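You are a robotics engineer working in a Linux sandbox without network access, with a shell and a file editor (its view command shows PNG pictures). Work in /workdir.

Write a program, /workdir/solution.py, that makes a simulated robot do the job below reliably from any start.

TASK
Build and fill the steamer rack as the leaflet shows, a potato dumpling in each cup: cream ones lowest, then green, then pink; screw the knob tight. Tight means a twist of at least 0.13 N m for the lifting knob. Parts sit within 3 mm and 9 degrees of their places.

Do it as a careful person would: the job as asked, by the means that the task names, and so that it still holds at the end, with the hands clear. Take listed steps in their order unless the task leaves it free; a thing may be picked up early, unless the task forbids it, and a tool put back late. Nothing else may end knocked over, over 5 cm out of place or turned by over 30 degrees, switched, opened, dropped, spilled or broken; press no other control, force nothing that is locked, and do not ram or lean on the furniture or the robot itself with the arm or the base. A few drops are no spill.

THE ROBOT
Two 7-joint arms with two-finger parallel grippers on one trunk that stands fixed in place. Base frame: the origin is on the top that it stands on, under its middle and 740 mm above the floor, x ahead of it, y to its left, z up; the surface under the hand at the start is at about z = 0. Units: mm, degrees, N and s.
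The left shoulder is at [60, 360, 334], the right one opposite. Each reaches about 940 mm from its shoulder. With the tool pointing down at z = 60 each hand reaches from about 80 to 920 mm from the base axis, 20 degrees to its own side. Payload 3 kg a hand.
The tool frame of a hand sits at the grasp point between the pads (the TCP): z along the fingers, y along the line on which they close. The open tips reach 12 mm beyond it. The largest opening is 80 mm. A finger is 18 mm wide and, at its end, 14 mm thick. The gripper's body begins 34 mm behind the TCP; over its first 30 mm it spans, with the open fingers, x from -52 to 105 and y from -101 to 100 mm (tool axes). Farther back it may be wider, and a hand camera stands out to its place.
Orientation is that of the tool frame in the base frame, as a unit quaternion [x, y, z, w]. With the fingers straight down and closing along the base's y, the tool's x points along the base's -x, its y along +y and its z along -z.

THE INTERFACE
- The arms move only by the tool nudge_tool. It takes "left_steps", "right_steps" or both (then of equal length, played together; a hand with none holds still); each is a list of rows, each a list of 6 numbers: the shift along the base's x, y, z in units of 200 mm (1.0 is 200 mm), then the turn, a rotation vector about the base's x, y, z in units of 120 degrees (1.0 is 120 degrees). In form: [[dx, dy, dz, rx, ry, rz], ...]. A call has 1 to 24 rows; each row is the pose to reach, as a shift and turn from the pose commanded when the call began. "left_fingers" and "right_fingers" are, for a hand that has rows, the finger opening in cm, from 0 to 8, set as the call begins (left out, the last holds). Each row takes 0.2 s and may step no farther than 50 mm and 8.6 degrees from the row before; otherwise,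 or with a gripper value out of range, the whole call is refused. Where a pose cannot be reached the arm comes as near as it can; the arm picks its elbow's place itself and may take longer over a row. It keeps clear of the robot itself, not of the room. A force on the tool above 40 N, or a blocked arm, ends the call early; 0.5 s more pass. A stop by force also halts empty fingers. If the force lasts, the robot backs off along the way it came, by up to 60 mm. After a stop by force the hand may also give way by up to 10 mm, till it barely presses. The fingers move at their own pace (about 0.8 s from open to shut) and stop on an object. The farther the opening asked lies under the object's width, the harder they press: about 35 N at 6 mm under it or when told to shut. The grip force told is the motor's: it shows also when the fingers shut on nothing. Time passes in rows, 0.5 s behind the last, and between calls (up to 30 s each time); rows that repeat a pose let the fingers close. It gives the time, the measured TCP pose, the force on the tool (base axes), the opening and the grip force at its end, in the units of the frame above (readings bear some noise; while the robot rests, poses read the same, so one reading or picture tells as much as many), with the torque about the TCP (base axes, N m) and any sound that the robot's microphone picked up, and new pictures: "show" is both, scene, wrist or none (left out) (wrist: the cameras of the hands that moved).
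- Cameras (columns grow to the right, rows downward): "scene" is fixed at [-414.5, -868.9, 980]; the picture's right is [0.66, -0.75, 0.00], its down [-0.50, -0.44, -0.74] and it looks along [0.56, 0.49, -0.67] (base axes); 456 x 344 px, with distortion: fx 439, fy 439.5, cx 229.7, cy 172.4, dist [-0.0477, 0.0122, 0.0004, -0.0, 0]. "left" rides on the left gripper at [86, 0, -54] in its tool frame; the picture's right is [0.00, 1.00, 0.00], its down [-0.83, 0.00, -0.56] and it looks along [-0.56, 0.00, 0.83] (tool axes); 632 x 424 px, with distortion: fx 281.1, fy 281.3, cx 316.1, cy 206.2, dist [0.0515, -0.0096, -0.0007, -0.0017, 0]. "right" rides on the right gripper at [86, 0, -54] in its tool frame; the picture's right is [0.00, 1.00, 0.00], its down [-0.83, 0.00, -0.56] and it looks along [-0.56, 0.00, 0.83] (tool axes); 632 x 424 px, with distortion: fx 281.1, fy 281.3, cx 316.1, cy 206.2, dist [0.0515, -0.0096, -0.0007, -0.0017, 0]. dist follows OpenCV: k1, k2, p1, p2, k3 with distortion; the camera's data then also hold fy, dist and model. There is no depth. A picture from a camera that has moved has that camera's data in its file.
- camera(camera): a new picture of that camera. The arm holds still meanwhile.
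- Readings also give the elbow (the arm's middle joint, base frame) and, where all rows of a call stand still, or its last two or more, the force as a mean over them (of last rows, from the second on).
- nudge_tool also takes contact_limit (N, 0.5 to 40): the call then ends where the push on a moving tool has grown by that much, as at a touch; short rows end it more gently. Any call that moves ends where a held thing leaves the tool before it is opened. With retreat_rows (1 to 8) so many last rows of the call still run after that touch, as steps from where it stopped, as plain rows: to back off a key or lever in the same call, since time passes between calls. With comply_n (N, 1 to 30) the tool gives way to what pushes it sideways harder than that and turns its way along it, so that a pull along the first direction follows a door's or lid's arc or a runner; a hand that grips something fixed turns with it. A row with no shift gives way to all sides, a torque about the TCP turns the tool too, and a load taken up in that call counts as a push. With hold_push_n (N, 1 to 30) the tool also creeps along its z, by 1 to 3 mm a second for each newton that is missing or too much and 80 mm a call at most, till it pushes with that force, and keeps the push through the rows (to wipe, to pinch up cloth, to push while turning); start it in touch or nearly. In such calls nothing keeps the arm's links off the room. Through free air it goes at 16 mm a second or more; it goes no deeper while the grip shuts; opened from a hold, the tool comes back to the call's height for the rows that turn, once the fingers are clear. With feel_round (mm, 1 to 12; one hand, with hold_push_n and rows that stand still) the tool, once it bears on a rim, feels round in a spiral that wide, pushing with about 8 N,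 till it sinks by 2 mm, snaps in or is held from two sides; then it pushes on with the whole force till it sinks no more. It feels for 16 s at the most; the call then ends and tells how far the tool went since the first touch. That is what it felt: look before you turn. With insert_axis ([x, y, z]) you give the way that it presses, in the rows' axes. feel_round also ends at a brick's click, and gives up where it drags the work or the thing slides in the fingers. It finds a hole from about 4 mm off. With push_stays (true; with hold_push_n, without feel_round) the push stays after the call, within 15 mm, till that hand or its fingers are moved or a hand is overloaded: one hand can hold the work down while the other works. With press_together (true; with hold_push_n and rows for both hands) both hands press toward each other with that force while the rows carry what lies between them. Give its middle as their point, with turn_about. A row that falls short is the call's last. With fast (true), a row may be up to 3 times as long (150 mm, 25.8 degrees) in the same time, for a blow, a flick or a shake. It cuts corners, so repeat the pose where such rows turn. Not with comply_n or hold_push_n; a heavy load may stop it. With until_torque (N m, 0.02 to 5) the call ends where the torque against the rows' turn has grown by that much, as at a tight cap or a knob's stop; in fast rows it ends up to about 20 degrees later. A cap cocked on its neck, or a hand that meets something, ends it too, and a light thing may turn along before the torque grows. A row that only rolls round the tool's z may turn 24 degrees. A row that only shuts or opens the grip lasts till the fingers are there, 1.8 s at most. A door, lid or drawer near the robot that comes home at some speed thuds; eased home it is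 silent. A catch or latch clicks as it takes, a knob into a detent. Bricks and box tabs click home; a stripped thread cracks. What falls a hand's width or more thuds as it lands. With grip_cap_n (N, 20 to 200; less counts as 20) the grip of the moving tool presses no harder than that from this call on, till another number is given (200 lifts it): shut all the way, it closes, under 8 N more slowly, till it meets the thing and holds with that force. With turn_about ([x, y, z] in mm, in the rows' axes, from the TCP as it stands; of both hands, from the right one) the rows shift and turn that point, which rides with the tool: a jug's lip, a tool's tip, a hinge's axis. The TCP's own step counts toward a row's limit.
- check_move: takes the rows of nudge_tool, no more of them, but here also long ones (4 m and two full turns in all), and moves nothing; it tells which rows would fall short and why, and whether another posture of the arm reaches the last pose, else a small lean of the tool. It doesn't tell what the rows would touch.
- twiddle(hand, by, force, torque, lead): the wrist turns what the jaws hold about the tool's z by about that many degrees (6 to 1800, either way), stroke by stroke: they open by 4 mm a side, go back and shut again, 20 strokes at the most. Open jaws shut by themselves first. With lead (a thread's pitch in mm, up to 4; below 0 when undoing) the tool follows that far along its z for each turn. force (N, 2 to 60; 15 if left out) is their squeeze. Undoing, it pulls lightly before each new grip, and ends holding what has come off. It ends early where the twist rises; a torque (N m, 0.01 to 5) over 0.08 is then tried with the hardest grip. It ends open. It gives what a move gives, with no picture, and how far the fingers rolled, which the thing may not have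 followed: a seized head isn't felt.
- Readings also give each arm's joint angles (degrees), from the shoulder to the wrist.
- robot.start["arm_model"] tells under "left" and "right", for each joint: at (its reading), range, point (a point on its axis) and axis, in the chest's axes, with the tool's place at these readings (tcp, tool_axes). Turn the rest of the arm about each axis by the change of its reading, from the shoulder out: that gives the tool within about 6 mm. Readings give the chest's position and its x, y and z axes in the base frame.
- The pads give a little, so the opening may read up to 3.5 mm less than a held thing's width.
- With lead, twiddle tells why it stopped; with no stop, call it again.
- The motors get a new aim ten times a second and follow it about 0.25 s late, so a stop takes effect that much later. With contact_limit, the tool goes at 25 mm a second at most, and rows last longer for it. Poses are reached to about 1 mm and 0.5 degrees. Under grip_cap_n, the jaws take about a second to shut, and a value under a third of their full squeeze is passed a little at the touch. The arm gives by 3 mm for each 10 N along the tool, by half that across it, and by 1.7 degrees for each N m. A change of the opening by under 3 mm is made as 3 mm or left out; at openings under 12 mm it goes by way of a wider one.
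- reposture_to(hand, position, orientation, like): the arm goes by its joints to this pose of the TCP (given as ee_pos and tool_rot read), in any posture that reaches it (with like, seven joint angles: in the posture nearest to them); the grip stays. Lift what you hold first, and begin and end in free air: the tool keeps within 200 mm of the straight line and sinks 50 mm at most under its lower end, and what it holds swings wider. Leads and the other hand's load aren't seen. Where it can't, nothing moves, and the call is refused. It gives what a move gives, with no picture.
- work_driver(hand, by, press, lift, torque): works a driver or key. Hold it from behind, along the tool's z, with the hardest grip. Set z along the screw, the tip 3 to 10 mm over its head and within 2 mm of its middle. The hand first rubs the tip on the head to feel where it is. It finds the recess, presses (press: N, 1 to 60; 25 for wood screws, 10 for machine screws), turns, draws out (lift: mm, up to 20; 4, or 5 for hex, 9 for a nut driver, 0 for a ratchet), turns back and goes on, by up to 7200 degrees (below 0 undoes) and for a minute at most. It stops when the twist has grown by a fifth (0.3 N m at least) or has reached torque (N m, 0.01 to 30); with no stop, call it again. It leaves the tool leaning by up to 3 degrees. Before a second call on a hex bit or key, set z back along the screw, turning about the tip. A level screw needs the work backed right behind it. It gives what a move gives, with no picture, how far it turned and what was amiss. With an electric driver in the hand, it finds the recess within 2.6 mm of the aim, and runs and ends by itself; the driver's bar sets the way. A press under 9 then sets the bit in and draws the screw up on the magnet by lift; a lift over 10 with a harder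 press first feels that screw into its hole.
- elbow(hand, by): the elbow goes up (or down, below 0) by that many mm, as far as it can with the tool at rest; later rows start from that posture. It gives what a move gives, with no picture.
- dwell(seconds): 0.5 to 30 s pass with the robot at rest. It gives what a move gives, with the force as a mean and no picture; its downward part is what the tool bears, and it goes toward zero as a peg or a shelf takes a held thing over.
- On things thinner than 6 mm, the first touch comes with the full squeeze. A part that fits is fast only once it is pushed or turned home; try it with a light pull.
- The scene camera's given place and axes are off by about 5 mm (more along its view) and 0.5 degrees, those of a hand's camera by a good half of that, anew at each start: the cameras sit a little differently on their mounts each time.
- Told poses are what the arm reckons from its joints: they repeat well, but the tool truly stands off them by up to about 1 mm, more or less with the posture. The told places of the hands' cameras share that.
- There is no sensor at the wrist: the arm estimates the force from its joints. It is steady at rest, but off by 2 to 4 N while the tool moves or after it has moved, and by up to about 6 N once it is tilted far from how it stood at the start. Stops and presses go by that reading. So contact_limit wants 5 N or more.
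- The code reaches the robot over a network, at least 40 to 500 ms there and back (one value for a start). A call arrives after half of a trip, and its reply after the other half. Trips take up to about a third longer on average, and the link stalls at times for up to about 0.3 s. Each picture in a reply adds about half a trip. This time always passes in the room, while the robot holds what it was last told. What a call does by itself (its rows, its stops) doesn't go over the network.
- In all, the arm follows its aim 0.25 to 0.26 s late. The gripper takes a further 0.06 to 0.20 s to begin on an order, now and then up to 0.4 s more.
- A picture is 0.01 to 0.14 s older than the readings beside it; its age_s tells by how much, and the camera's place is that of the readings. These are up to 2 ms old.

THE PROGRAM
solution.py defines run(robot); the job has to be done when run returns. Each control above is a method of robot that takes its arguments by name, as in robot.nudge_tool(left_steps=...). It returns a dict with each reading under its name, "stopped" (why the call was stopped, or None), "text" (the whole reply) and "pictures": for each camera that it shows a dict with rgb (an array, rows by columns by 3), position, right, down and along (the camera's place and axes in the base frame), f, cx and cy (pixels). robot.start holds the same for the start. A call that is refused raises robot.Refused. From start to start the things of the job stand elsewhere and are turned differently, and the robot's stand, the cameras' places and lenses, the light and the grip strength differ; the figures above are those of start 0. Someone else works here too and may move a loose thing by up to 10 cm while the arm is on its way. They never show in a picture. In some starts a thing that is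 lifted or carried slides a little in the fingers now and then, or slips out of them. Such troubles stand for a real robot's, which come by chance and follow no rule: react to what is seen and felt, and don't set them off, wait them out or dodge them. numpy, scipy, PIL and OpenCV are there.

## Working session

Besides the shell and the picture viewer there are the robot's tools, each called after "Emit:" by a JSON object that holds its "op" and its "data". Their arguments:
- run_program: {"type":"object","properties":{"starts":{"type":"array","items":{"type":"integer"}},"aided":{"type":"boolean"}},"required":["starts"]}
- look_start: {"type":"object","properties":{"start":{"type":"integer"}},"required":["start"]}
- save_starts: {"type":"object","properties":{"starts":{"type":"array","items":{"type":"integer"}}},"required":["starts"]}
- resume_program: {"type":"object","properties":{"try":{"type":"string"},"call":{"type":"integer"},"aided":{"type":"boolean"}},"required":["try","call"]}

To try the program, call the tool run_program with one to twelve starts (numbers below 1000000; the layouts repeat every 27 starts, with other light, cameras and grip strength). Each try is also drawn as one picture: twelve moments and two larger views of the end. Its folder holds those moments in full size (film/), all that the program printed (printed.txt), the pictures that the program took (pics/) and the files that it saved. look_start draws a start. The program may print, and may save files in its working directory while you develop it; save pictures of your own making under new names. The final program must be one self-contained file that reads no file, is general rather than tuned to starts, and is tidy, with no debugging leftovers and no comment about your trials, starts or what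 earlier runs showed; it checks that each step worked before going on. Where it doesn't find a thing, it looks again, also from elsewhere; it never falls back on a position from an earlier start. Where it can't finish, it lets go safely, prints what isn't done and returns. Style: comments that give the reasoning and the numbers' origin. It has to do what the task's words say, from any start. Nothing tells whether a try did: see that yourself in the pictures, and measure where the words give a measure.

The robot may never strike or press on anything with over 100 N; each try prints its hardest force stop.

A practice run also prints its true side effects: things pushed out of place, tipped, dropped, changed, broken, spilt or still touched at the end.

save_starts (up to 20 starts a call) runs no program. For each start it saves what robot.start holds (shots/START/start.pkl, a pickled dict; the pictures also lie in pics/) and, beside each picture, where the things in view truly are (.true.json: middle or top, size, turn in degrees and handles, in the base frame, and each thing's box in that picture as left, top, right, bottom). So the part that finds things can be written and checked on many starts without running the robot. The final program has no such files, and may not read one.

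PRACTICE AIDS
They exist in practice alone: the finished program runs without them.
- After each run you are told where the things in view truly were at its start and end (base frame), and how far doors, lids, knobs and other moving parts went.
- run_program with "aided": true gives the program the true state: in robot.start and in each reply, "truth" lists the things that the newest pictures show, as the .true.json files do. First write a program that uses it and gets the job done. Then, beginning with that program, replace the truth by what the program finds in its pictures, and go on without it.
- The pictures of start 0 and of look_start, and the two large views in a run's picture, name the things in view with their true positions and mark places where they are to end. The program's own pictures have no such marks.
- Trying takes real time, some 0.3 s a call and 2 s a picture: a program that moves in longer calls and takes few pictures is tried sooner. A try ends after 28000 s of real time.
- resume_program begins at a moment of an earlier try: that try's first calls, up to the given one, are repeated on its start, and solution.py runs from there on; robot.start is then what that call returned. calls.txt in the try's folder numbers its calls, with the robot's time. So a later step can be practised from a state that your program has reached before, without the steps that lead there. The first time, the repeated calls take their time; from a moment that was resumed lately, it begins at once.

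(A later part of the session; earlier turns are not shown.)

```bash
cd /workdir; sed -n 1,430p src/70_job.py
```

```text
# ---------------------------------------------------------------- the job

# For each part: the opening to come down with, the widths that tell a good grip, and grips as
# pitch, height of the TCP and how far it stays short of the part's axis. The heights put the
# pads' lower corners just above the plate, or as low as the hand's body allows.
GRIPS = {"tray": (34, (22, 27), [(-45, 22.0, 3.0)]),
         "tube": (40, (19, 25), [(-45, 22.0, 4.0), (-38, 23.0, 5.0), (-55, 24.0, 5.5)]),
         "lid": (40, (22, 27), [(-35, 19.5, 0.0), (-25, 19.0, -2.0)]),
         "knob": (52, (29, 38), [(0, 21.0, 0.0)])}
# Grips that are no good at the post, but serve to bring a part out of a tight corner.
SPARE_GRIPS = {"tray": [(-35, 21.5, 2.0), (0, 26.5, 0.0)],
               "tube": [(0, 20.0, 0.0), (-22, 21.0, 0.0), (20, 21.0, 0.0)],
               "lid": [(0, 16.5, 0.0), (15, 18.5, 0.0)], "knob": [(12, 22.0, 0.0), (24, 23.0, 0.0)]}
DUMPLING_PITCHES = (-50, -45, -40, -35, -25, -15, 14, 22)
# A dumpling is 38 to 40 mm wide and pushes back with 0.8 N for each mm; 7 N dent it. Fingers
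# that close on it overshoot, so they are set in free air and slid down over its round sides.
# The widest opening that presses with twice its weight is the one to carry it with.
DUMPLING_GRIPS, DUMPLING_OPEN, DUMPLING_SQUEEZE = (37, 36, 35), 46, 0.75
# A dumpling has to sit within 3 mm; its place is measured to about half of one.
WELL_PLACED = 2.2
# From this height of the TCP, all that hangs from the hand passes over the post.
OVER_POST = 225.0
# The twist asked for, call by call: well over the 0.13 N m, as the arm only estimates it.
# The filled rack stands that by its weight; should it turn along, less is asked.
TWISTS, LAST_TWIST = (0.3, 0.3, 0.3, 0.25, 0.2), 0.35
# Sweeps over the table, as x, yaw and pitch; the later ones look behind what hid a thing.
SWEEPS = ((390, 0, -38), (440, 15, -25), (300, -25, -45))


def dumpling_in_hand(pitch):
    """A dumpling's middle in the tool's frame: near the pads' lowest corner, since the
    fingers have to stay above the cup's rim."""
    return np.array([np.clip(pitch / 6, -4.5, 4.5), 0, 7.5])


def finger_depth(pitch):
    """How far the fingers reach below the TCP."""
    return 12 * np.cos(np.radians(pitch)) + 9 * abs(np.sin(np.radians(pitch)))


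class Job:
    def __init__(self, robot):
        self.robot = robot
        self.hand, self.left = Hand(robot, "right"), Hand(robot, "left")
        self.table = self.leaflet = None
        self.things, self.board = [], []
        self.rack = Rack()
        # The held part, the pose in which it was taken, and whether it is round the post.
        self.hold, self.taken_at, self.threaded = None, None, False
        # The opening with which the fingers came down, and for which there is room.
        self.wide = self.hand.opening
        self.goal, self.shunned = None, []
        self.troubles, self.retakes, self.rack_in_doubt = 0, 0, False

    def room(self, without=(), growth=0.0, rims=True):
        """The obstacles as they are, or as they will be once the rack has grown by so much.
        The cups' rims are left out for poses that are laid out just above them."""
        rack = self.rack
        columns = [c for thing in self.things if thing not in without for c in thing.columns()]
        if rack.post is not None:
            columns += rack.columns(rims)
            if growth:
                columns.append([*rack.post[:2], TRAY_R, rack.seat + growth])
            if self.rack_in_doubt:
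                # Someone may have moved it by 100 mm.
                columns.append([*rack.post[:2], TRAY_R + 100, POST_TOP])
        return Room(columns + self.board, self.leaflet, self.shunned)

    def travel(self, goal, onward=0.0):
        self.goal = lifted(goal, -onward)
        self.hand.travel(goal, self.room(), self.hold.points() if self.hold else NO_LOAD, onward)

    def loose(self, kind):
        found = [thing for thing in self.things if thing.kind == kind]
        if not found:
            raise Trouble(f"no loose {name_of(kind)} is in sight")
        return found

    def unseen(self, kind):
        return self.rack.lacks(kind) - sum(thing.kind == kind for thing in self.things)

    def open_to(self, opening):
        self.wide = opening
        if abs(self.hand.opening - opening) > 3:
            self.hand.fingers(opening)

    def let_go(self):
        self.open_to(self.wide)
        self.hold, self.threaded = None, False

    # ------------------------------------------------------------ looking

    def survey(self):
        """Looks over the table from above the post's and the leaflet's reach, and again
        from elsewhere while something is missing."""
        hand, views = self.hand, []
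        if hand.pose[2] < 250 and self.rack.post is None:
            hand.go(lifted(hand.pose, 250 - hand.pose[2]))
        for x, yaw, pitch in np.roll(SWEEPS, -max(self.troubles - 1, 0), axis=0):
            for y in [-430, -130, 170] if hand.pose[1] < -130 else [170, -130, -430]:
                self.travel(hand.aimed_at([x, y, 0], 425, yaw, pitch))
                views.append(hand.look())
            if self.table is None:
                self.table = table_tint(views[1])
            if self.take_stock(views):
                break
        return views

    def take_stock(self, views):
        """Notes the loose things; tells whether all that are still needed were seen."""
        table, rack = self.table, self.rack
        self.leaflet = find_leaflet(views, table) or self.leaflet
        discs = {"tray": (TRAY_R, PLATE), "lid": (LID_R, PLATE), "foot": (FOOT_R, FOOT_RIM)}
        seen = []
        for view in views:
            found = find_discs(view, table, discs)
            found += [("tube", at) for at in find_tubes(view, *below_camera(view, TUBE_H))]
            found += [("knob", at) for at in find_knobs(view, table)]
            found = [Thing(kind, at_height(at, 0)) for kind, at in found]
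            found += [Thing(*dumpling) for dumpling in find_dumplings(view, table)]
            seen += [(view.eye, thing) for thing in found]
        # Of several sightings of one thing, the steepest is the truest; a hub may pass for a tube.
        seen.sort(key=lambda sighting: (sighting[1].kind == "tube", apart(sighting[0], sighting[1].at)))
        if not rack.parts:
            rack.post = next((thing.at for _, thing in seen if thing.kind == "foot"), rack.post)
        if rack.post is None:
            raise Trouble("the foot is not in sight")
        # What seems to lie behind the leaflet or the rack is printed or sits on them.
        paper, steel = Room([], self.leaflet), Room(rack.columns()[2:], None)
        known, self.things = self.things, []
        for eye, thing in seen:
            sight = np.linspace(thing.at + 15 * UP, eye, 40)
            # One too many that lies close to another thing is that thing's reflection.
            spacing = 20 if self.unseen(thing.kind) > 0 else 45
            if (thing.kind != "foot" and paper.gap(thing.at[None], 1)[0] > 0
                    and steel.gap(sight, 1).min() > -3 and apart(thing.at, rack.post) > FOOT_R
                    and all(apart(thing.at, other.at) > spacing for other in self.things)):
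                self.things.append(thing)
        complete = all(self.unseen(kind) <= 0 for kind in SHAPES)
        # Where too few of a kind are seen, the hidden ones are taken to be where they were.
        self.things += [thing for thing in known if self.unseen(thing.kind) > 0
                        and all(apart(thing.at, other.at) > 20 for other in self.things)]
        self.board += [[*thing.at[:2], 52, BOARD_TOP] for thing in self.things
                       if thing.at[2] > 0 and all(apart(thing.at, c) > 20 for c in self.board)]
        return complete

    def calibrate(self):
        """The camera sits some millimetres off its told place; the post allows half of one."""
        hand, views, fits = self.hand, [], []
        tray = max(self.loose("tray"), key=lambda thing: thing.at[0])
        for yaw, pitch in ((-10, -34), (60, -10), (125, -34)):
            self.travel(hand.aimed_at(tray.at, 190, yaw, pitch))
            views.append(hand.look())
            fits.append(fit_tray(views[-1], tray.at, np.eye(3), 36))
            if fits[-1] is None:
                raise Trouble("the tray's perforations were not found")
        mount, slack = calibrate(views, fits, hand.mount)
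        if slack > 0.6:
            raise Trouble("the views of the tray do not agree")
        hand.mount = mount

    def eye_at(self, point, pitch, distance=0.0):
        """The best pose with the camera at this point, or aimed at it from a distance."""
        return best_of(poses_for(point, self.hand.in_sight(distance), YAWS, pitch), self.room(),
                       hand_points(self.hand.opening), 0, 20)[0]

    def find_post(self):
        """Measures the post's top from three sides; from straight above it hardly shows."""
        hand, rack = self.hand, self.rack
        for _ in range(2):
            middle = self.eye_at(at_height(rack.post, max(272, rack.seat + 116)), -25)
            views = []
            for way in (-100, 0, 100):
                self.travel(middle + np.r_[27 * heading(middle[3] + way), 0, 0, 0])
                views.append(hand.look())
            post = fit_post(views, rack.post, rack.seat)
            if post and apart(post[0], rack.post) < 4:
                say('   post', post[0] - rack.post, wrap(post[1] - rack.yaw, 90))
                return rack.move_to(*post)
            say('   POST?', post)
            rack.post = self.find_rack(self.look_down_on_rack())
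        # Little of it shows above the last tube. The rim will do till the stud is seen in a hole.
        if not rack.parts:
            raise Trouble("the post was not found")

    def find_rack(self, view):
        """The middle of the rack's uppermost rim, in a view from above it."""
        found = [at for _, at in find_discs(view, self.table, self.rack.rims, 0.45)
                 if apart(at, self.rack.post) < 130]
        if not found:
            raise Trouble("the rack is not where it was")
        return at_height(found[0], 0)

    def look_down_on_rack(self):
        """A view from straight above the rack, which is followed if it has been moved."""
        rack = self.rack
        for _ in range(3):
            self.travel(self.eye_at(at_height(rack.post, 400), -32))
            view = self.hand.look()
            middle = self.find_rack(view)
            if apart(middle, rack.post) < 6:
                return view
            rack.post = middle
        raise Trouble("the rack does not keep still")

    # ------------------------------------------------------------ the foot

    def stand_rack(self):
        """Takes the rack by the top of its post to a free spot where it stands well."""
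        hand, rack = self.hand, self.rack
        others = Room([c for thing in self.things for c in thing.columns()] + self.board, self.leaflet)
        spots = [at_height(SHOULDER, 0) + out * heading(way)
                 for out in range(345, 410, 10) for way in range(5, 50, 3)]

        def blocked(spot):
            return others.gap(np.linspace(rack.post, spot, 12)[1:], 150).min() < FOOT_R + 4

        def merit(spot):
            free = min(others.gap(spot[None], 150)[0] - TRAY_R, 45)
            return (free + 3 * min(free - 8, 0) - 30 * blocked(spot) - apart(spot, rack.post) / 5
                    - abs(apart(spot, SHOULDER) - 370) / 4)

        spot = max(spots, key=merit)
        turn = wrap(bearing(spot - SHOULDER) - rack.yaw, 90)
        height = max(POST_SHOULDER - 6, rack.seat + 13)
        # Near the shoulder only a leaning hand leaves the elbow enough room.
        for pitch in (0, -25, -45):
            grip, margin = best_of(poses_for(at_height(rack.post, height), TCP,
                                             rack.yaw + np.arange(-270, 271, 90), pitch),
                                   self.room(), HAND_BODY, 60, 8)
            if margin > 4:
                break
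        say('   stand', rack.post, spot, turn, merit(spot), grip, margin)
        self.open_to(40)
        self.travel(lifted(grip, OVER_POST - height), OVER_POST - height)
        if apart(self.find_rack(hand.look()), rack.post) > 6:
            raise Trouble("the rack has been moved")
        hand.go(grip, stride=10, contact_limit=10)
        hand.fingers(0)
        if not 8 < hand.opening < 12:
            raise Trouble("the fingers missed the post")
        # The arm gives by 3 to 5 mm under the rack's weight.
        over = 40 * blocked(spot)
        there = pose(at_height(spot, height + 10), grip[3] + turn, pitch)
        hand.go(lifted(hand.pose, 10), stride=3)
        hand.go(lifted(hand.pose, over), lifted(there, over), there, stride=8)
        rack.move_to(spot, rack.yaw + turn)
        hand.shift(np.outer([2, 4, 6, 8, 10, 10], -UP))
        self.let_go()
        self.find_post()

    # ------------------------------------------------------------ taking

    def plan_part(self, thing, grips, room=None):
        """The best of these grips on a part, and its margin."""
        plans = []
        for rank, (pitch, height, short) in enumerate(grips):
            # The pads' corners fit only into the gaps between a tray's cups.
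            yaws = thing.yaw + np.arange(-270, 361, 90) if thing.kind == "tray" else YAWS
            held = axes_of(pose(UP, 0, pitch)).T @ [-short, 0, -height]
            grip, margin = best_of(poses_for(thing.at, held, yaws, pitch), room or self.room([thing]),
                                   hand_points(GRIPS[thing.kind][0]), 50)
            plans.append((margin > 2, min(margin, 8) - rank, grip, margin))
        return max(plans, key=lambda plan: plan[:2])[2:]

    def measure(self, view, thing):
        """Corrects a loose thing's place from a close look."""
        found = []
        if thing.kind == "tray":
            fit = fit_tray(view, thing.at, np.eye(3))
            found = [(fit.origin, fit.yaw)] if fit else []
        elif thing.kind == "lid":
            hole = fit_hole(view, thing.at + LID_TOP * UP)
            found = [hole] if hole else []
        elif thing.kind == "tube":
            top = fit_tube(view, thing.at + TUBE_H * UP)
            found = [] if top is None else [(top, 0.0)]
        elif thing.kind == "knob":
            neck = fit_neck(view, thing.at)
            found = [] if neck is None else [(neck, 0.0)]
        else:
            seen = find_dumplings(view, self.table, thing.at[2])
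            found = [(at, 0.0) for colour, at in seen if colour == thing.kind]
            # A neighbour that has been moved may be in the fingers' way.
            self.things += [Thing(colour, at) for colour, at in seen if 30 < apart(at, thing.at) < 75
                            and all(apart(at, other.at) > 14 for other in self.things)
                            and apart(at, self.rack.post) > TRAY_R]
        found = sorted(found, key=lambda place: apart(place[0], thing.at))
        if not found or apart(found[0][0], thing.at) > 30:
            self.things.remove(thing)
            raise Trouble(f"the {name_of(thing.kind)} is not where it was")
        say('   seen', thing.kind, found[0][0], found[0][0] - thing.at, found[0][1])
        thing.at, thing.yaw = at_height(found[0][0], thing.at[2]), found[0][1]

    def hover(self, thing, plan):
        """Stands over the grip that `plan` chooses until a close look agrees with what was
        known of the thing; returns that grip."""
        name = name_of(thing.kind)
        self.open_to(DUMPLING_OPEN if thing.kind in COLOURS else GRIPS[thing.kind][0])
        for _ in range(4):
            grip, margin = plan()
            if margin < 1:
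                raise Trouble(f"there is no room to take the {name}")
            self.travel(lifted(grip, 32), 32)
            at, yaw, known = thing.at, thing.yaw, len(self.things)
            self.measure(self.hand.look(), thing)
            turn = wrap(thing.yaw - yaw, 90) if thing.kind == "tray" else 0.0
            if apart(thing.at, at) < 5 and abs(turn) < 4 and len(self.things) == known:
                return pose(thing.at + spin(turn) @ (grip[:3] - at), grip[3] + turn, grip[4])
        raise Trouble(f"the {name} does not keep still")

    def take(self, thing, grip):
        """Takes a thing from above this grip and lifts it a little."""
        hand = self.hand
        if thing.kind in COLOURS:
            self.wedge(grip)
        else:
            self.pinch(grip, thing.kind)
        say('   grip', grip, hand.pose[:3] - grip[:3], hand.opening, hand.grip)
        self.things.remove(thing)
        self.hold = Hold(thing, hand.pose[:3], axes_of(hand.pose), thing.at, spin(thing.yaw))
        self.taken_at = hand.pose
        hand.go(lifted(hand.pose, 35), stride=10)
        self.check_hold(hand.look())

    def line_up(self, grip):
        """Comes down till the fingertips are just above the thing, and evenly on its two sides."""
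        self.hand.go(lifted(grip, 16), stride=5, contact_limit=10)
        self.hand.centre(TCP, grip[:3] + 16 * UP, 0.6)

    def pinch(self, grip, kind):
        hand, (narrowest, widest) = self.hand, GRIPS[kind][1]
        self.line_up(grip)
        if hand.feel_down(hand.pose[2] - grip[2], 8) and hand.pose[2] > grip[2] + 3:
            raise Trouble(f"the fingers met something beside the {kind}")
        hand.fingers(0)
        if not narrowest < hand.opening < widest:
            raise Trouble(f"the fingers missed the {kind}")

    def wedge(self, grip):
        """Slides the fingers over a dumpling, slowly, since a jolt sets off the gripper's squeeze."""
        hand = self.hand
        for opening in DUMPLING_GRIPS:
            hand.fingers(opening)
            self.line_up(grip)
            # The rubbing reads as a push of 10 N, and now and then of enough to end the call.
            for _ in range(3):
                if not hand.feel_down(hand.pose[2] - grip[2], 20, 0.7) or hand.pose[2] < grip[2] + 1:
                    break
            else:
                raise Trouble("the fingers met something beside the dumpling")
            if hand.steady_grip() > DUMPLING_SQUEEZE:
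                return
            say('   loose', opening, hand.opening, hand.grip)
            hand.fingers(DUMPLING_OPEN)
            hand.go(lifted(grip, 18), stride=6)
        raise Trouble("the fingers do not press on the dumpling")

    def take_part(self, kind):
        """Takes the part of this kind that the growing rack would be most in the way of."""
        grips = GRIPS[kind][2]

        def rank(thing):
            now, later = (self.plan_part(thing, grips, self.room([thing], growth))[1]
                          for growth in (0, 2 * STOREY))
            return min(now, 3), -later - apart(thing.at, self.rack.post) / 50

        thing = max(self.loose(kind), key=rank)
        if self.plan_part(thing, grips)[1] <= 2:
            self.move_aside(thing)
        self.take(thing, self.hover(thing, lambda: self.plan_part(thing, grips)))

    def make_room(self):
        """Moves the tubes that the next storey would shut in, and a lid or knob that could
        not be taken from beside the full rack."""
        for thing in [thing for thing in self.things if thing.kind in ("tube", "lid", "knob")]:
            grips = GRIPS[thing.kind][2]
            spare = grips + SPARE_GRIPS[thing.kind]
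            if thing.kind == "tube":
                shut_in = self.plan_part(thing, spare, self.room([thing], STOREY))[1] <= 2
            else:
                full = self.room(self.things, LID_RIM - self.rack.seat)
                shut_in = self.plan_part(thing, grips, full)[1] <= 4
            if shut_in and self.plan_part(thing, spare)[1] > 2:
                self.move_aside(thing)

    def move_aside(self, thing):
        """Brings a part to where the hand has room all round it."""
        grips = GRIPS[thing.kind][2] + SPARE_GRIPS[thing.kind]
        self.take(thing, self.hover(thing, lambda: self.plan_part(thing, grips)))
        hold, room = self.hold, self.room(growth=LID_RIM - self.rack.seat)
        spots = np.array([at_height(SHOULDER, 0) + out * heading(way)
                          for out in range(380, 600, 30) for way in range(-20, 80, 5)])
        radius = SHAPES[thing.kind][0][0]
        gaps = room.gap(spots + UP, radius + 120) - radius
        for k in np.argsort(abs(np.linalg.norm(spots - SHOULDER, axis=1) - 560) / 5 - gaps)[:12]:
            place, margin = best_of(hold.poses(spots[k], np.arange(0, 360, 15.0)), room,
                                    hand_points(self.wide), 50)
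            if gaps[k] > 8 and margin > 2:
                say('   aside', spots[k], gaps[k], place, margin)
                return self.put_down(place)
        raise Trouble(f"there is no room to set the {thing.kind} down")

    def put_down(self, place):
        hand, hold = self.hand, self.hold
        self.travel(lifted(place, 20), 20)
        hand.feel_down(19.5)
        hold.thing.at = at_height(hand.point(hold.at), (place[:3] + axes_of(place) @ hold.at)[2])
        hold.thing.yaw = bearing((axes_of(hand.pose) @ hold.axes)[:, 0])
        self.things.append(hold.thing)
        self.let_go()

    def still_holds(self):
        """A dumpling is too soft to be felt; its colour has to show between the pads."""
        kind = self.hold.thing.kind
        if kind not in COLOURS:
            return self.hand.opening > 15
        view = self.hand.look()
        return colour_shows(view, view.tints(self.table), self.hand.point(self.hold.middle), kind)

    def check_hold(self, view):
        """Measures how the held thing sits in the fingers."""
        thing = self.hold.thing
        at, axes = expected = self.hold.seen_from(view)
        if thing.kind == "tray":
            fit = fit_tray(view, at, axes)
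            at, axes = (fit.origin, fit.axes) if fit else (None, None)
        elif thing.kind in COLOURS:
            rise = DUMPLING_H / 2 * axes[:, 2]
            middle = fit_dumpling(view, view.tints(self.table), at + rise, thing.kind)
```

```bash
cd /workdir; sed -n 430,830p src/70_job.py; cat dbg.py; cat dev.py; cat ed.py; cat mk.sh lg.sh
```

```text
            middle = fit_dumpling(view, view.tints(self.table), at + rise, thing.kind)
            at = middle - rise if middle is not None and apart(middle - rise, at) < 6 else None
        elif thing.kind == "knob":
            # Before a dark ground its neck does not show; the opening tells that it is held.
            neck = fit_neck(view, at)
            at = neck if neck is not None else at if self.still_holds() else None
        elif thing.kind == "lid":
            top = LID_TOP * axes[:, 2]
            hole, yaw, clearness = fit_square([view], at + top, [(HOLE_HALF, (at + top)[2])], 2.4)
            say('   square', clearness)
            at = hole - top if clearness > 1.4 else None
            axes = spin(wrap(yaw - bearing(axes[:, 0]), 90)) @ axes
        else:
            top = TUBE_H * axes[:, 2]
            end, clearness = fit_rings(view, at + top, (TUBE_BORE, TUBE_R), 5)
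            say('   rings', clearness)
            at = end - top if clearness > 1.5 else None
        if at is None:
            raise Trouble(f"the {name_of(thing.kind)} is not in the fingers as it was")
        say('   in hand', at - expected[0], np.degrees(Rotation.from_matrix(axes @ expected[1].T).as_rotvec()))
        self.hold = Hold(thing, view.tcp, view.tool_axes, at, axes)

    # ------------------------------------------------------------ parts on the post

    def lowest_on_post(self, poses):
        """Of these poses with a part on its seat, the best one, raised as far as it takes
        for the camera to stay above the post; the part slides down the rest by itself."""
        room = self.room()
        for rest in range(0, 60, 3):
            best, margin = best_of(lifted(poses, rest), room, HAND_BODY,
                                   POST_TOP + 8 - self.rack.seat - rest)
            if margin > 2:
                return best, rest
        raise Trouble("the hand has no room at the post")

    def thread(self, kind):
        """Sets the held part on the post and lowers it."""
        hand, rack = self.hand, self.rack
        yaws = np.arange(0, 360, 10.0) if kind == "tube" else rack.yaw + np.arange(4) * 90
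        lowest, rest = self.lowest_on_post(self.hold.poses(at_height(rack.post, rack.seat), yaws))
        part_yaw = bearing((axes_of(lowest) @ self.hold.axes)[:, 0])
        say('   lowest', lowest, rest)

        def over(z):
            return self.hold.carry(at_height(rack.post, z), part_yaw, lowest[3])

        def underside():
            return hand.point(self.hold.at)[2]

        self.travel(over(POST_TOP + 8), POST_TOP + 8 - rack.seat - rest)
        self.check_hold(hand.look())
        hand.go(over(POST_TOP + 3), stride=5)
        hand.centre(self.hold.at, at_height(rack.post, POST_TOP + 3), 0.8)
        if hand.feel_down(POST_TOP - POST_SHOULDER):
            raise Trouble(f"the {kind} met the stud")
        for _ in range(4):
            view = hand.look()
            self.check_hold(view)
            studs = find_studs(view, rack.post, 2.5)
            say('   stud', [s - rack.post for s in studs], hand.point(self.hold.at) - rack.post)
            if studs:
                rack.post = at_height(min(studs, key=lambda stud: apart(stud, rack.post)), 0)
            elif not self.troubles:
                raise Trouble("the stud does not show in the hole")
            hand.centre(self.hold.at, at_height(rack.post, POST_SHOULDER + 3), 0.35)
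            # Small circles on the way down let the chamfer guide the part in.
            row = np.arange(1, 24)
            size = 1.4 * np.clip(np.minimum(row, 22 - row) / 2, 0, 1)
            self.threaded = True
            stopped = hand.shift(size[:, None] * heading(60.0 * row)
                                 - np.outer(np.minimum(row / 22, 1) * 9, UP), contact_limit=12)
            self.check_hold(hand.look())
            say('   wiggled', stopped, hand.point(self.hold.at) - rack.post, hand.force)
            if underside() < POST_SHOULDER - 3:
                break
            self.threaded = False
            hand.go(over(POST_SHOULDER + 3), stride=2)
        else:
            raise Trouble(f"the {kind} catches on the post's shoulder")
        # The post keeps the part level, so from here on the hand only goes down.
        hand.shift(np.outer([1, 1, 1], at_height(rack.post - hand.point(self.hold.at), 0)))
        stopped = hand.follow([lifted(hand.pose, rack.seat + rest + 0.5 - underside())],
                              stride=5, contact_limit=10)
        say('   lowered', stopped, hand.point(self.hold.at) - rack.post, hand.force)

    def is_seated(self, kind):
        """Whether a part of this kind lies on the rack's seat."""
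        hand, rack = self.hand, self.rack
        seat = at_height(rack.post, rack.seat)
        if kind == "tray":
            self.travel(self.eye_at(at_height(seat + 20 * heading(rack.yaw), 330), -30))
            fit = fit_tray(hand.look(), seat, spin(rack.yaw))
            if fit:
                say('   seated', fit.origin - seat, wrap(fit.yaw - rack.yaw, 90), fit.tilt)
            if not fit or np.linalg.norm(fit.origin - seat) > 2.5 or fit.tilt > 4:
                return False
            rack.twist, rack.filled = wrap(fit.yaw - rack.yaw, 90), set()
            return True
        if kind == "knob":
            return self.look_at_knob() is not None
        looks = [hand.aimed_at(seat, 290 - rack.seat / 2, way, 0)
                 for way in rack.yaw + np.arange(-180, 271, 90)]
        look, _ = best_of(np.array(looks), self.room(), hand_points(hand.opening), 0, 20)
        self.travel(look)
        view = hand.look()
        if kind == "tube":
            return tube_shows(view, seat + TUBE_H * UP, look[3])
        rim, clearness = fit_rings(view, seat + PLATE * UP, (LID_R,), 3)
        say('   lid', rim - seat, clearness)
        return clearness > 1.4 and np.linalg.norm(rim - seat - PLATE * UP) < 4

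    def add_part(self, kind):
        if kind == "tray":
            self.make_room()
        if kind != "tube":
            self.find_post()
        self.take_part(kind)
        self.thread(kind)
        self.let_go()
        if not self.is_seated(kind):
            raise Trouble(f"the {kind} is not on its seat")
        self.rack.parts.append(kind)

    # ------------------------------------------------------------ dumplings

    def plan_dumpling(self, colour):
        """The next cup, its dumpling, and the poses to take it and to set it down.

        A dumpling stays upright if both poses have the same pitch. The cups on the robot's
        side and the dumplings near its shoulder allow few pitches, so all are matched up."""
        rack, dumplings = self.rack, self.loose(colour)
        # One that lies astray on the tray is in the way, and so goes first.
        dumplings = [d for d in dumplings if d.on_tray][:1] or dumplings
        room = self.room(dumplings if len(dumplings) == 1 else (), rims=False)
        grips = {(dumpling, pitch): self.plan_grip(dumpling, pitch)
                 for dumpling in dumplings for pitch in DUMPLING_PITCHES}
        cups, plans = sorted(set(range(4)) - rack.filled), {}
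        cups = [cup for cup in cups if apart(rack.cups()[cup], dumplings[0].at) < 10] or cups
        for cup in cups:
            places = {pitch: best_of(self.at_cup(rack.cups()[cup], dumpling_in_hand(pitch), YAWS, pitch),
                                     room, hand_points(DUMPLING_OPEN), OVER_POST - rack.floor - 20)
                      for pitch in DUMPLING_PITCHES}
            for dumpling in dumplings:
                options = [(min(here, there, 7) + (here + there) / 20 - abs(lean - pitch) / 4
                            - abs(pitch + 25) / 60 - abs(place[3] - grip[3]) / 300, grip, place)
                           for lean, (place, there) in places.items()
                           for (other, pitch), (grip, here) in grips.items()
                           if other is dumpling and min(here, there) > 1 and abs(lean - pitch) < 30]
                plans[cup, dumpling] = max(options, key=lambda o: o[0], default=(-50, None, None))
        count = min(len(cups), len(dumplings))
        matches = [list(zip(order, chosen)) for order in permutations(cups, count)
                   for chosen in combinations(dumplings, count)]
        match = max(matches, key=lambda pairs: sum(-np.exp(-plans[pair][0] / 3) for pair in pairs))
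        # The easiest goes first: that makes room round the others.
        cup, dumpling = max(match, key=lambda pair: plans[pair][0])
        if plans[cup, dumpling][1] is None:
            raise Trouble("no dumpling can be brought to an empty cup")
        say('   margins', np.array([plans[p][0] for p in match]))
        return cup, dumpling, *plans[cup, dumpling][1:]

    def plan_grip(self, dumpling, pitch):
        poses = poses_for(dumpling.at + DUMPLING_H / 2 * UP, dumpling_in_hand(pitch), YAWS, pitch)
        if dumpling.on_tray:
            poses = self.at_cup(dumpling.at, dumpling_in_hand(pitch), YAWS, pitch)
        room = self.room([dumpling], rims=not dumpling.on_tray)
        return best_of(poses, room, hand_points(DUMPLING_OPEN), 50)

    def find_cup(self, view, cup):
        """The cup's middle as seen from here; a turn of the hand shifts it by a mm or two."""
        rack = self.rack
        for centre in cup_centres(find_dots(view, at_height(rack.post, rack.floor), np.eye(3))):
            if apart(centre, rack.cups()[cup]) < 5:
                say('   dots', centre - rack.cups()[cup])
                return at_height(centre, rack.floor)
        say('   NO DOTS')
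        if apart(self.find_rack(view), rack.post) > 5:
            raise Trouble("the rack has been moved")
        return rack.cups()[cup]

    def at_cup(self, middle, held, yaws, pitch):
        """Poses with this point of the tool's frame over a cup's middle and the fingertips
        just above its rim; a dumpling falls the last 3 mm."""
        poses = poses_for(middle, held, yaws, pitch)
        poses[:, 2] = self.rack.floor + CUP_TOP + finger_depth(pitch) + 1.2
        return poses

    def count_cups(self, view):
        """Notes the cups that are empty again, and the dumplings on the top tray that are
        not known to sit well."""
        rack, tints = self.rack, view.tints(self.table)
        floors = dict(enumerate(rack.cups() + DOT_Z * UP))
        taken = {cup for cup, at in floors.items()
                 if colour_shows(view, tints, at + DUMPLING_H / 2 * UP, rack.colour)}
        rack.filled &= taken
        astray = [floors[cup] for cup in taken - rack.filled]
        astray += [at for colour, at in find_dumplings(view, self.table, rack.floor + DOT_Z)
                   if colour == rack.colour and apart(at, rack.post) < TRAY_R
                   and all(apart(at, floors[cup]) > 25 for cup in taken)]
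        say('   cups', taken, rack.filled, astray)
        self.things = [t for t in self.things if not t.on_tray] + [Thing(rack.colour, at) for at in astray]

    def set_in_cup(self, cup, place):
        """Brings the held dumpling to its cup; returns where it came to rest and how far off."""
        hand, rack, colour = self.hand, self.rack, self.hold.thing.kind
        self.travel(lifted(place, OVER_POST - place[2]), OVER_POST - place[2])
        view = hand.look()
        self.check_hold(view)
        middle = self.find_cup(view, cup)
        hand.go(lifted(place, 30), stride=20)
        hand.raise_elbow()
        # With cup and dumpling in one close picture, the camera's errors cancel.
        view = hand.look()
        self.check_hold(view)
        middle = fit_cup(view, middle, rack.yaw + rack.twist)
        place = self.at_cup(middle, self.hold.middle, [place[3]], place[4])[0]
        hand.go(lifted(place, 11), stride=7)
        hand.centre(TCP, place[:3] + 7 * UP, 0.5)
        hand.shift(np.outer([0.3, 0.6, 0.9, 1, 1, 1], (place[2] - hand.pose[2]) * UP))
        self.let_go()
        hand.go(lifted(hand.pose, 40), stride=15)
        view = hand.look()
        at = fit_dumpling(view, view.tints(self.table), middle + (DOT_Z + DUMPLING_H / 2) * UP, colour)
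        say('   placed', None if at is None else spin(place[3]).T @ (at - middle))
        if at is None:
            raise Trouble("the dumpling is not in its cup")
        return at - DUMPLING_H / 2 * UP, apart(at, middle)

    def add_dumpling(self, colour):
        rack = self.rack
        cup, dumpling, grip, place = self.plan_dumpling(colour)
        say('   plan', cup, dumpling.at, grip, place)
        grip = self.hover(dumpling, lambda: self.plan_grip(dumpling, grip[4]))
        miss = apart(dumpling.at, rack.cups()[cup])
        if miss < WELL_PLACED:
            self.things.remove(dumpling)
        else:
            self.take(dumpling, grip)
            dumpling.at, miss = self.set_in_cup(cup, place)
        if miss > WELL_PLACED + 0.3 * self.retakes:
            # It stays a loose thing, and so is taken up and set down once more.
            self.retakes += 1
            return self.things.append(dumpling)
        self.retakes = 0
        rack.filled.add(cup)
        if len(rack.filled) == 4:
            self.count_cups(self.look_down_on_rack())
            if len(rack.filled) < 4:
                raise Trouble("a cup is empty again")

    # ------------------------------------------------------------ the knob

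    def look_at_knob(self):
        """The knob's gap, seen from 30 degrees above the level so that its head hides nothing."""
        self.travel(self.eye_at(at_height(self.rack.post, POST_SHOULDER), 26, 170))
        return knob_gap(self.hand.look(), self.rack.post)

    def add_knob(self):
        """Sets the knob on the stud, which enters it by 7 mm before the thread begins."""
        hand, rack = self.hand, self.rack
        self.take_part("knob")
        above = at_height(rack.post, POST_TOP + 8)
        self.travel(best_of(self.hold.poses(above, np.arange(0, 360, 10.0)), self.room(),
                            HAND_BODY, 20)[0], 16)
        hand.centre(self.hold.at, above - 5 * UP, 0.4)
        if not hand.feel_down(14):
            raise Trouble("the knob did not meet the stud")
        say('   knob', hand.point(self.hold.at) - rack.post)
        if hand.point(self.hold.at)[2] > POST_TOP - 5:
            hand.nudge([hand.pose] * 3, hold_push_n=6, feel_round=4)
            say('   felt', hand.point(self.hold.at) - rack.post)
        if hand.point(self.hold.at)[2] > POST_TOP - 5:
            raise Trouble("the knob does not go over the stud")
        self.let_go()
        rack.parts.append("knob")

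    def tighten(self):
        """Screws the knob down, with the hand's axis on the post's so as not to drag the rack."""
        hand, rack = self.hand, self.rack
        gap = self.look_at_knob()
        if gap is None:
            rack.parts.remove("knob")
            raise Trouble("the knob is not on the stud")
        yaw = bearing(rack.post - SHOULDER) + 30
        self.open_to(GRIPS["knob"][0])
        self.travel(pose(at_height(rack.post, POST_TOP + KNOB_H + 20), yaw, 0), 40)
        for twist in TWISTS:
            middle, _ = fit_rings(hand.look(), at_height(rack.post, LID_RIM), (LID_R,), 12)
            say('   lid', middle - rack.post, _)
            if apart(middle, rack.post) > 5:
                raise Trouble("the rack has been moved")
            rack.post = at_height(middle, 0)
            grip = at_height(middle, KNOB_SEAT + max(gap, 0) + 20)
            hand.go(pose(grip, yaw, 0), stride=12, contact_limit=10)
            hand.centre(TCP, grip, 0.4)
            reply = hand.note(self.robot.twiddle(hand=hand.side, by=1000, force=20, torque=twist,
                                                 lead=THREAD_PITCH))
            say('   twiddled', hand.pose - np.r_[rack.post, 0, 0, 0], reply["stopped"], reply["fingers rolled"], reply["strokes"])
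            gap -= reply["fingers rolled"] / 360 * THREAD_PITCH
            stop = reply["stopped"] or ""
            if stop:
                break
        if "twist" in stop and gap < 1.5:
            reply = hand.note(self.robot.twiddle(hand=hand.side, by=20, force=20, torque=LAST_TWIST))
            say('   last', reply["stopped"], reply["fingers rolled"], reply["strokes"])
        gap = self.look_at_knob()
        if "twist" not in stop or gap is None or gap > 1.5:
            raise Trouble("the knob has not come tight on its seat")
        rack.tight = True

    # ------------------------------------------------------------ the whole

    def prepare(self):
        # The left hand starts over the work; it is not needed and waits out of the way.
        self.left.go(pose([380, 480, 500], 0, 0))
        views = self.survey()
        self.calibrate()
        for view in views:
            view.remount(self.hand.mount)
        self.take_stock(views)
        self.find_post()

    def step(self):
        rack, kind = self.rack, self.rack.next
        self.hand.unwind(self.room())
        if kind == "knob":
            self.add_knob()
        elif kind == "twist":
            self.tighten()
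        # Once begun, the rack is moved only if it stands far off or the work does not get on.
        elif kind != "lid" and not rack.stands_well(1.5 if rack.parts and self.troubles < 2 else 1):
            self.stand_rack()
        elif kind in COLOURS:
            self.add_dumpling(kind)
        else:
            self.add_part(kind)

    def free_hand(self):
        """Puts what the hand still holds back where it came from; a part that is round
        the post would jam if pulled, and is left to slide down."""
        if self.hold and not self.threaded and self.still_holds():
            self.put_down(self.taken_at)
        self.let_go()

    def recover(self):
        """Frees the hand and looks at everything anew."""
        rack = self.rack
        self.shunned += [] if self.goal is None else [self.goal]
        self.rack_in_doubt = True
        self.free_hand()
        view = self.look_down_on_rack()
        self.rack_in_doubt = False
        self.survey()
        if "knob" not in rack.parts:
            self.find_post()
        if rack.parts and "lid" not in rack.parts:
            self.count_cups(view)
        # A part that left the fingers over the post may have found its seat all the same.
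        if rack.next in STACK and self.is_seated(rack.next):
            rack.parts.append(rack.next)

    def work(self):
        """Does step after step, 22 if all goes well; gives up after nine troubles in a row."""
        ready = False
        for _ in range(80):
            if self.rack.next is None or self.troubles >= 9:
                return
            try:
                if not ready:
                    self.prepare()
                    ready = True
                elif self.troubles:
                    self.recover()
                self.goal = None
                mark(self)
                if self.rack.next:
                    self.step()
                self.troubles = 0
            except (Trouble, self.robot.Refused) as trouble:
                print("Looking again:", trouble)
                mark(self)
                self.troubles += 1

    def withdraw(self):
        try:
            self.free_hand()
            if self.rack.post is not None:
                self.travel(self.eye_at(at_height(self.rack.post, 420), -20))
        except (Trouble, self.robot.Refused):
            self.hand.follow([lifted(self.hand.pose, 100)], opening=80)


def run(robot):
    job = Job(robot)
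    job.work()
    job.withdraw()
    if job.rack.next:
        print("Not done: the leaflet's steps from the", name_of(job.rack.next), "on.")

# ---- development only
import pickle
_print=print
def log(*a): _print(*a, file=open("log.txt","a"))
def print(*a): log(*a); _print(*[str(np.round(x,1) if isinstance(x,(float,np.ndarray)) else x)[:90] for x in a])
np.set_printoptions(suppress=True, precision=2, linewidth=200)
_look = Hand.look
_count = [0]
def look(self, name=None):
    r = self.robot.camera(camera=self.side); p = dict(r["pictures"][self.side])
    p.update(width=self.opening, truth=r.get("truth"), mount=self.mount, pose=self.pose, call=self.robot.n)
    _count[0] += 1
    name = name or "%03d" % _count[0]
    pickle.dump(p, open(name + ".pkl", "wb"))
    v = View(p, self.pose, self.mount, self.opening); v.truth = r.get("truth"); v.name = name
    return v
Hand.look = look
def sh(H, tag): print(tag, H.pose, "F", H.force, "w", H.opening, H.grip)
def truth(v, k): return [t for t in v.truth if k in t["name"]]
def tr(v, *ks):
    for k in ks:
        for t in truth(v, k): print("     T", t["name"], t["centre"], t["yaw"], t["tilt"])
def prime(robot):
    s = dict(robot.dwell(seconds=0.5)); p = robot.camera(camera="right")["pictures"]["right"]
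    s["pictures"] = dict(right=p, left=p); robot.start = s
class Counted:
    def __init__(s, robot): s._r = robot; s.n = 0; s.t = 0; s.start = robot.start; s.Refused = robot.Refused
    def __getattr__(s, k):
        f = getattr(s._r, k)
        def g(**a):
            s.n += 1; r = f(**a)
            if isinstance(r, dict) and k != "check_move":
                x = {q: v for q, v in r.items() if not q.startswith(("left", "right", "chest", "stopped in", "stops so", "hardest")) and q not in ("t", "taken", "text", "pictures", "truth", "fingers rolled", "strokes") and v is not None}
                if x and not (list(x) == ["stopped"] and "contact_limit" in a and "force" in x["stopped"]): log("  !", s.n, k, r.get("t"), str(x)[:260])
                if "t" in r: s.t = r["t"]
                if "right_elbow" in r:
                    s.last = r
                    open("arm.txt", "a").write(" ".join("%.3f" % v for v in [s.n, s.t, *r["right_ee_pos"], *r["right_tool_rot"], *r["right_joint angles"], *r["right_elbow"], r["right_width"], r["right_grasp_force"], *r["right_wrist_force"]]) + "\n")
            elif k == "check_move" and "fall short" in r["text"]: open("refused.txt", "a").write("%d %s\n" % (s.n, r["text"][:700].replace("\n", " ")))
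            return r
        return g
def keep(job, k, n):
    import copy
    st = dict(table=job.table, leaflet=job.leaflet, board=job.board, things=[t.__dict__ for t in job.things], rack=job.rack.__dict__, mount=job.hand.mount, yaw=job.hand.pose[3])
    pickle.dump(st, open("state%02d.pkl" % k, "wb"))
def restore(robot, st):
    prime(robot); job = Job(robot)
    job.table, job.leaflet, job.board = st["table"], st["leaflet"], st["board"]
    job.shunned=[]; job.things = [Thing(**t) for t in st["things"]]; job.rack.__dict__.update(st["rack"])
    job.hand.mount = st["mount"]; job.hand.pose[3] = st["yaw"] + wrap(job.hand.pose[3] - st["yaw"])
    return job
def say(*a): log(*[np.round(x,2) if isinstance(x,(float,np.floating)) else {k:round(float(v),1) for k,v in x.items()} if isinstance(x,dict) else x for x in a])
import time
_k=[0]
def mark(job):
    keep(job,_k[0],0); log('#',_k[0],job.rack.next,'call',job.robot.n,'pic',_count[0],'t',job.robot.t,'cpu',int(time.process_time())); _k[0]+=1
_run=run
def run(robot): _run(Counted(robot))
import glob, pickle, os, sys
from tools import load, save, plane
exec(''.join(open(f).read() for f in sorted(glob.glob('/workdir/src/[0-9]*.py'))))
np.set_printoptions(suppress=True,precision=2,linewidth=170)
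def camera_axes(p): return Rotation.from_matrix(np.column_stack([p["right"], p["down"], p["along"]])).as_matrix()
def new_mount(m,tic):
    return np.r_[tic[1].T@(m[:3]-tic[0]),Rotation.from_matrix(tic[1].T@turned(m[3:])).as_rotvec(degrees=True)]
R7=['007_start%d'%s for s in (29,34,39,44,49)]
def u8(a,lo,hi): return (np.clip((np.nan_to_num(a)-lo)/(hi-lo),0,1)*255).astype(np.uint8)
def W(run,name):
    p=load(run,name)
    if 'pose' in p: q,m=p['pose'],p['mount']
    else:
        A=camera_axes(p); q=pose_from(np.array(p['position'])+A@p['tic'][0],A@p['tic'][1],40); m=new_mount(p['mount'],p['tic'])
    v=View(p,q,m,p['width']); v.rgb=p['rgb']; v.truth=p.get('truth'); v.pic=p; v.pose=q; return v
from PIL import Image
def show(ims,name='a',cols=2):
    ims=[i if i.ndim==3 else np.dstack([i]*3) for i in ims]
    h=max(i.shape[0] for i in ims); w=max(i.shape[1] for i in ims)
    ims=[np.pad(i,((0,h-i.shape[0]),(0,w-i.shape[1]),(0,0))) for i in ims]
    while len(ims)%cols: ims.append(np.zeros_like(ims[0]))
    Image.fromarray(np.vstack([np.hstack(ims[k:k+cols]) for k in range(0,len(ims),cols)])).save('/workdir/v/%s.png'%name)
def crop(v,p,half=60,z=3):
    c=v.project(p); M=np.array([[z,0,-z*(c[0]-half)],[0,z,-z*(c[1]-half)]],float)
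    return cv2.warpAffine(v.rgb,M,(2*half*z,2*half*z),flags=cv2.INTER_CUBIC)
say=print
def offline(run,k,pic,yaw=None):
    """A Job without a robot, at state k, with the hand where it took this picture."""
    st=pickle.load(open('/workdir/runs/%s/state%02d.pkl'%(run,k),'rb')); job=Job.__new__(Job)
    job.table,job.leaflet,job.board=st['table'],st['leaflet'],st['board']; job.shunned=[]; job.rack_in_doubt=False; job.hold=None
    job.things=[Thing(**t) for t in st['things']]; job.rack=Rack(); job.rack.__dict__.update(st['rack'])
    h=job.hand=Hand.__new__(Hand); h.mount=new_mount(st['mount'],st['tic']) if 'tic' in st else st['mount']; v=W(run,pic)
    h.pose=pose_from(v.tcp,v.tool_axes,st['yaw'] if yaw is None else yaw); h.opening=v.pic['width']
    return job
def sub(path, old, new):
    s=open(path).read()
    assert s.count(old)==1, (path, old, s.count(old))
    open(path,'w').write(s.replace(old,new))
def between(path, a, b, new):
    s=open(path).read()
    assert s.count(a)==1, (a, s.count(a))
    i=s.index(a); j=s.index(b,i+1) if b else len(s)
    open(path,'w').write(s[:i]+new+s[j:])
B,V,F,R,H,P,J=['/workdir/src/'+n+'.py' for n in ('10_base','20_view','30_find','40_room','50_hand','60_parts','70_job')]
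#!/bin/bash
# mk.sh [extra files]: solution.py = src + extras
cd /workdir; python - "$@" <<'PY'
import glob,sys
parts=[open(f).read().rstrip('\n')+'\n' for f in sorted(glob.glob('src/[0-9]*.py'))+sys.argv[1:]]
open('solution.py','w').write('\n\n'.join(parts))
PY
python -m py_compile solution.py
#!/bin/bash
# lg.sh RUN [width]: condensed log
f=runs/$1/log.txt; [ -f $f ] || f=runs/$1/printed.txt
grep -v "{'taken'\|{\"right joints\|{\"left joints" $f | sed "s/; the commanded pose.*//; s/  */ /g" | cut -c1-${2:-150}
```

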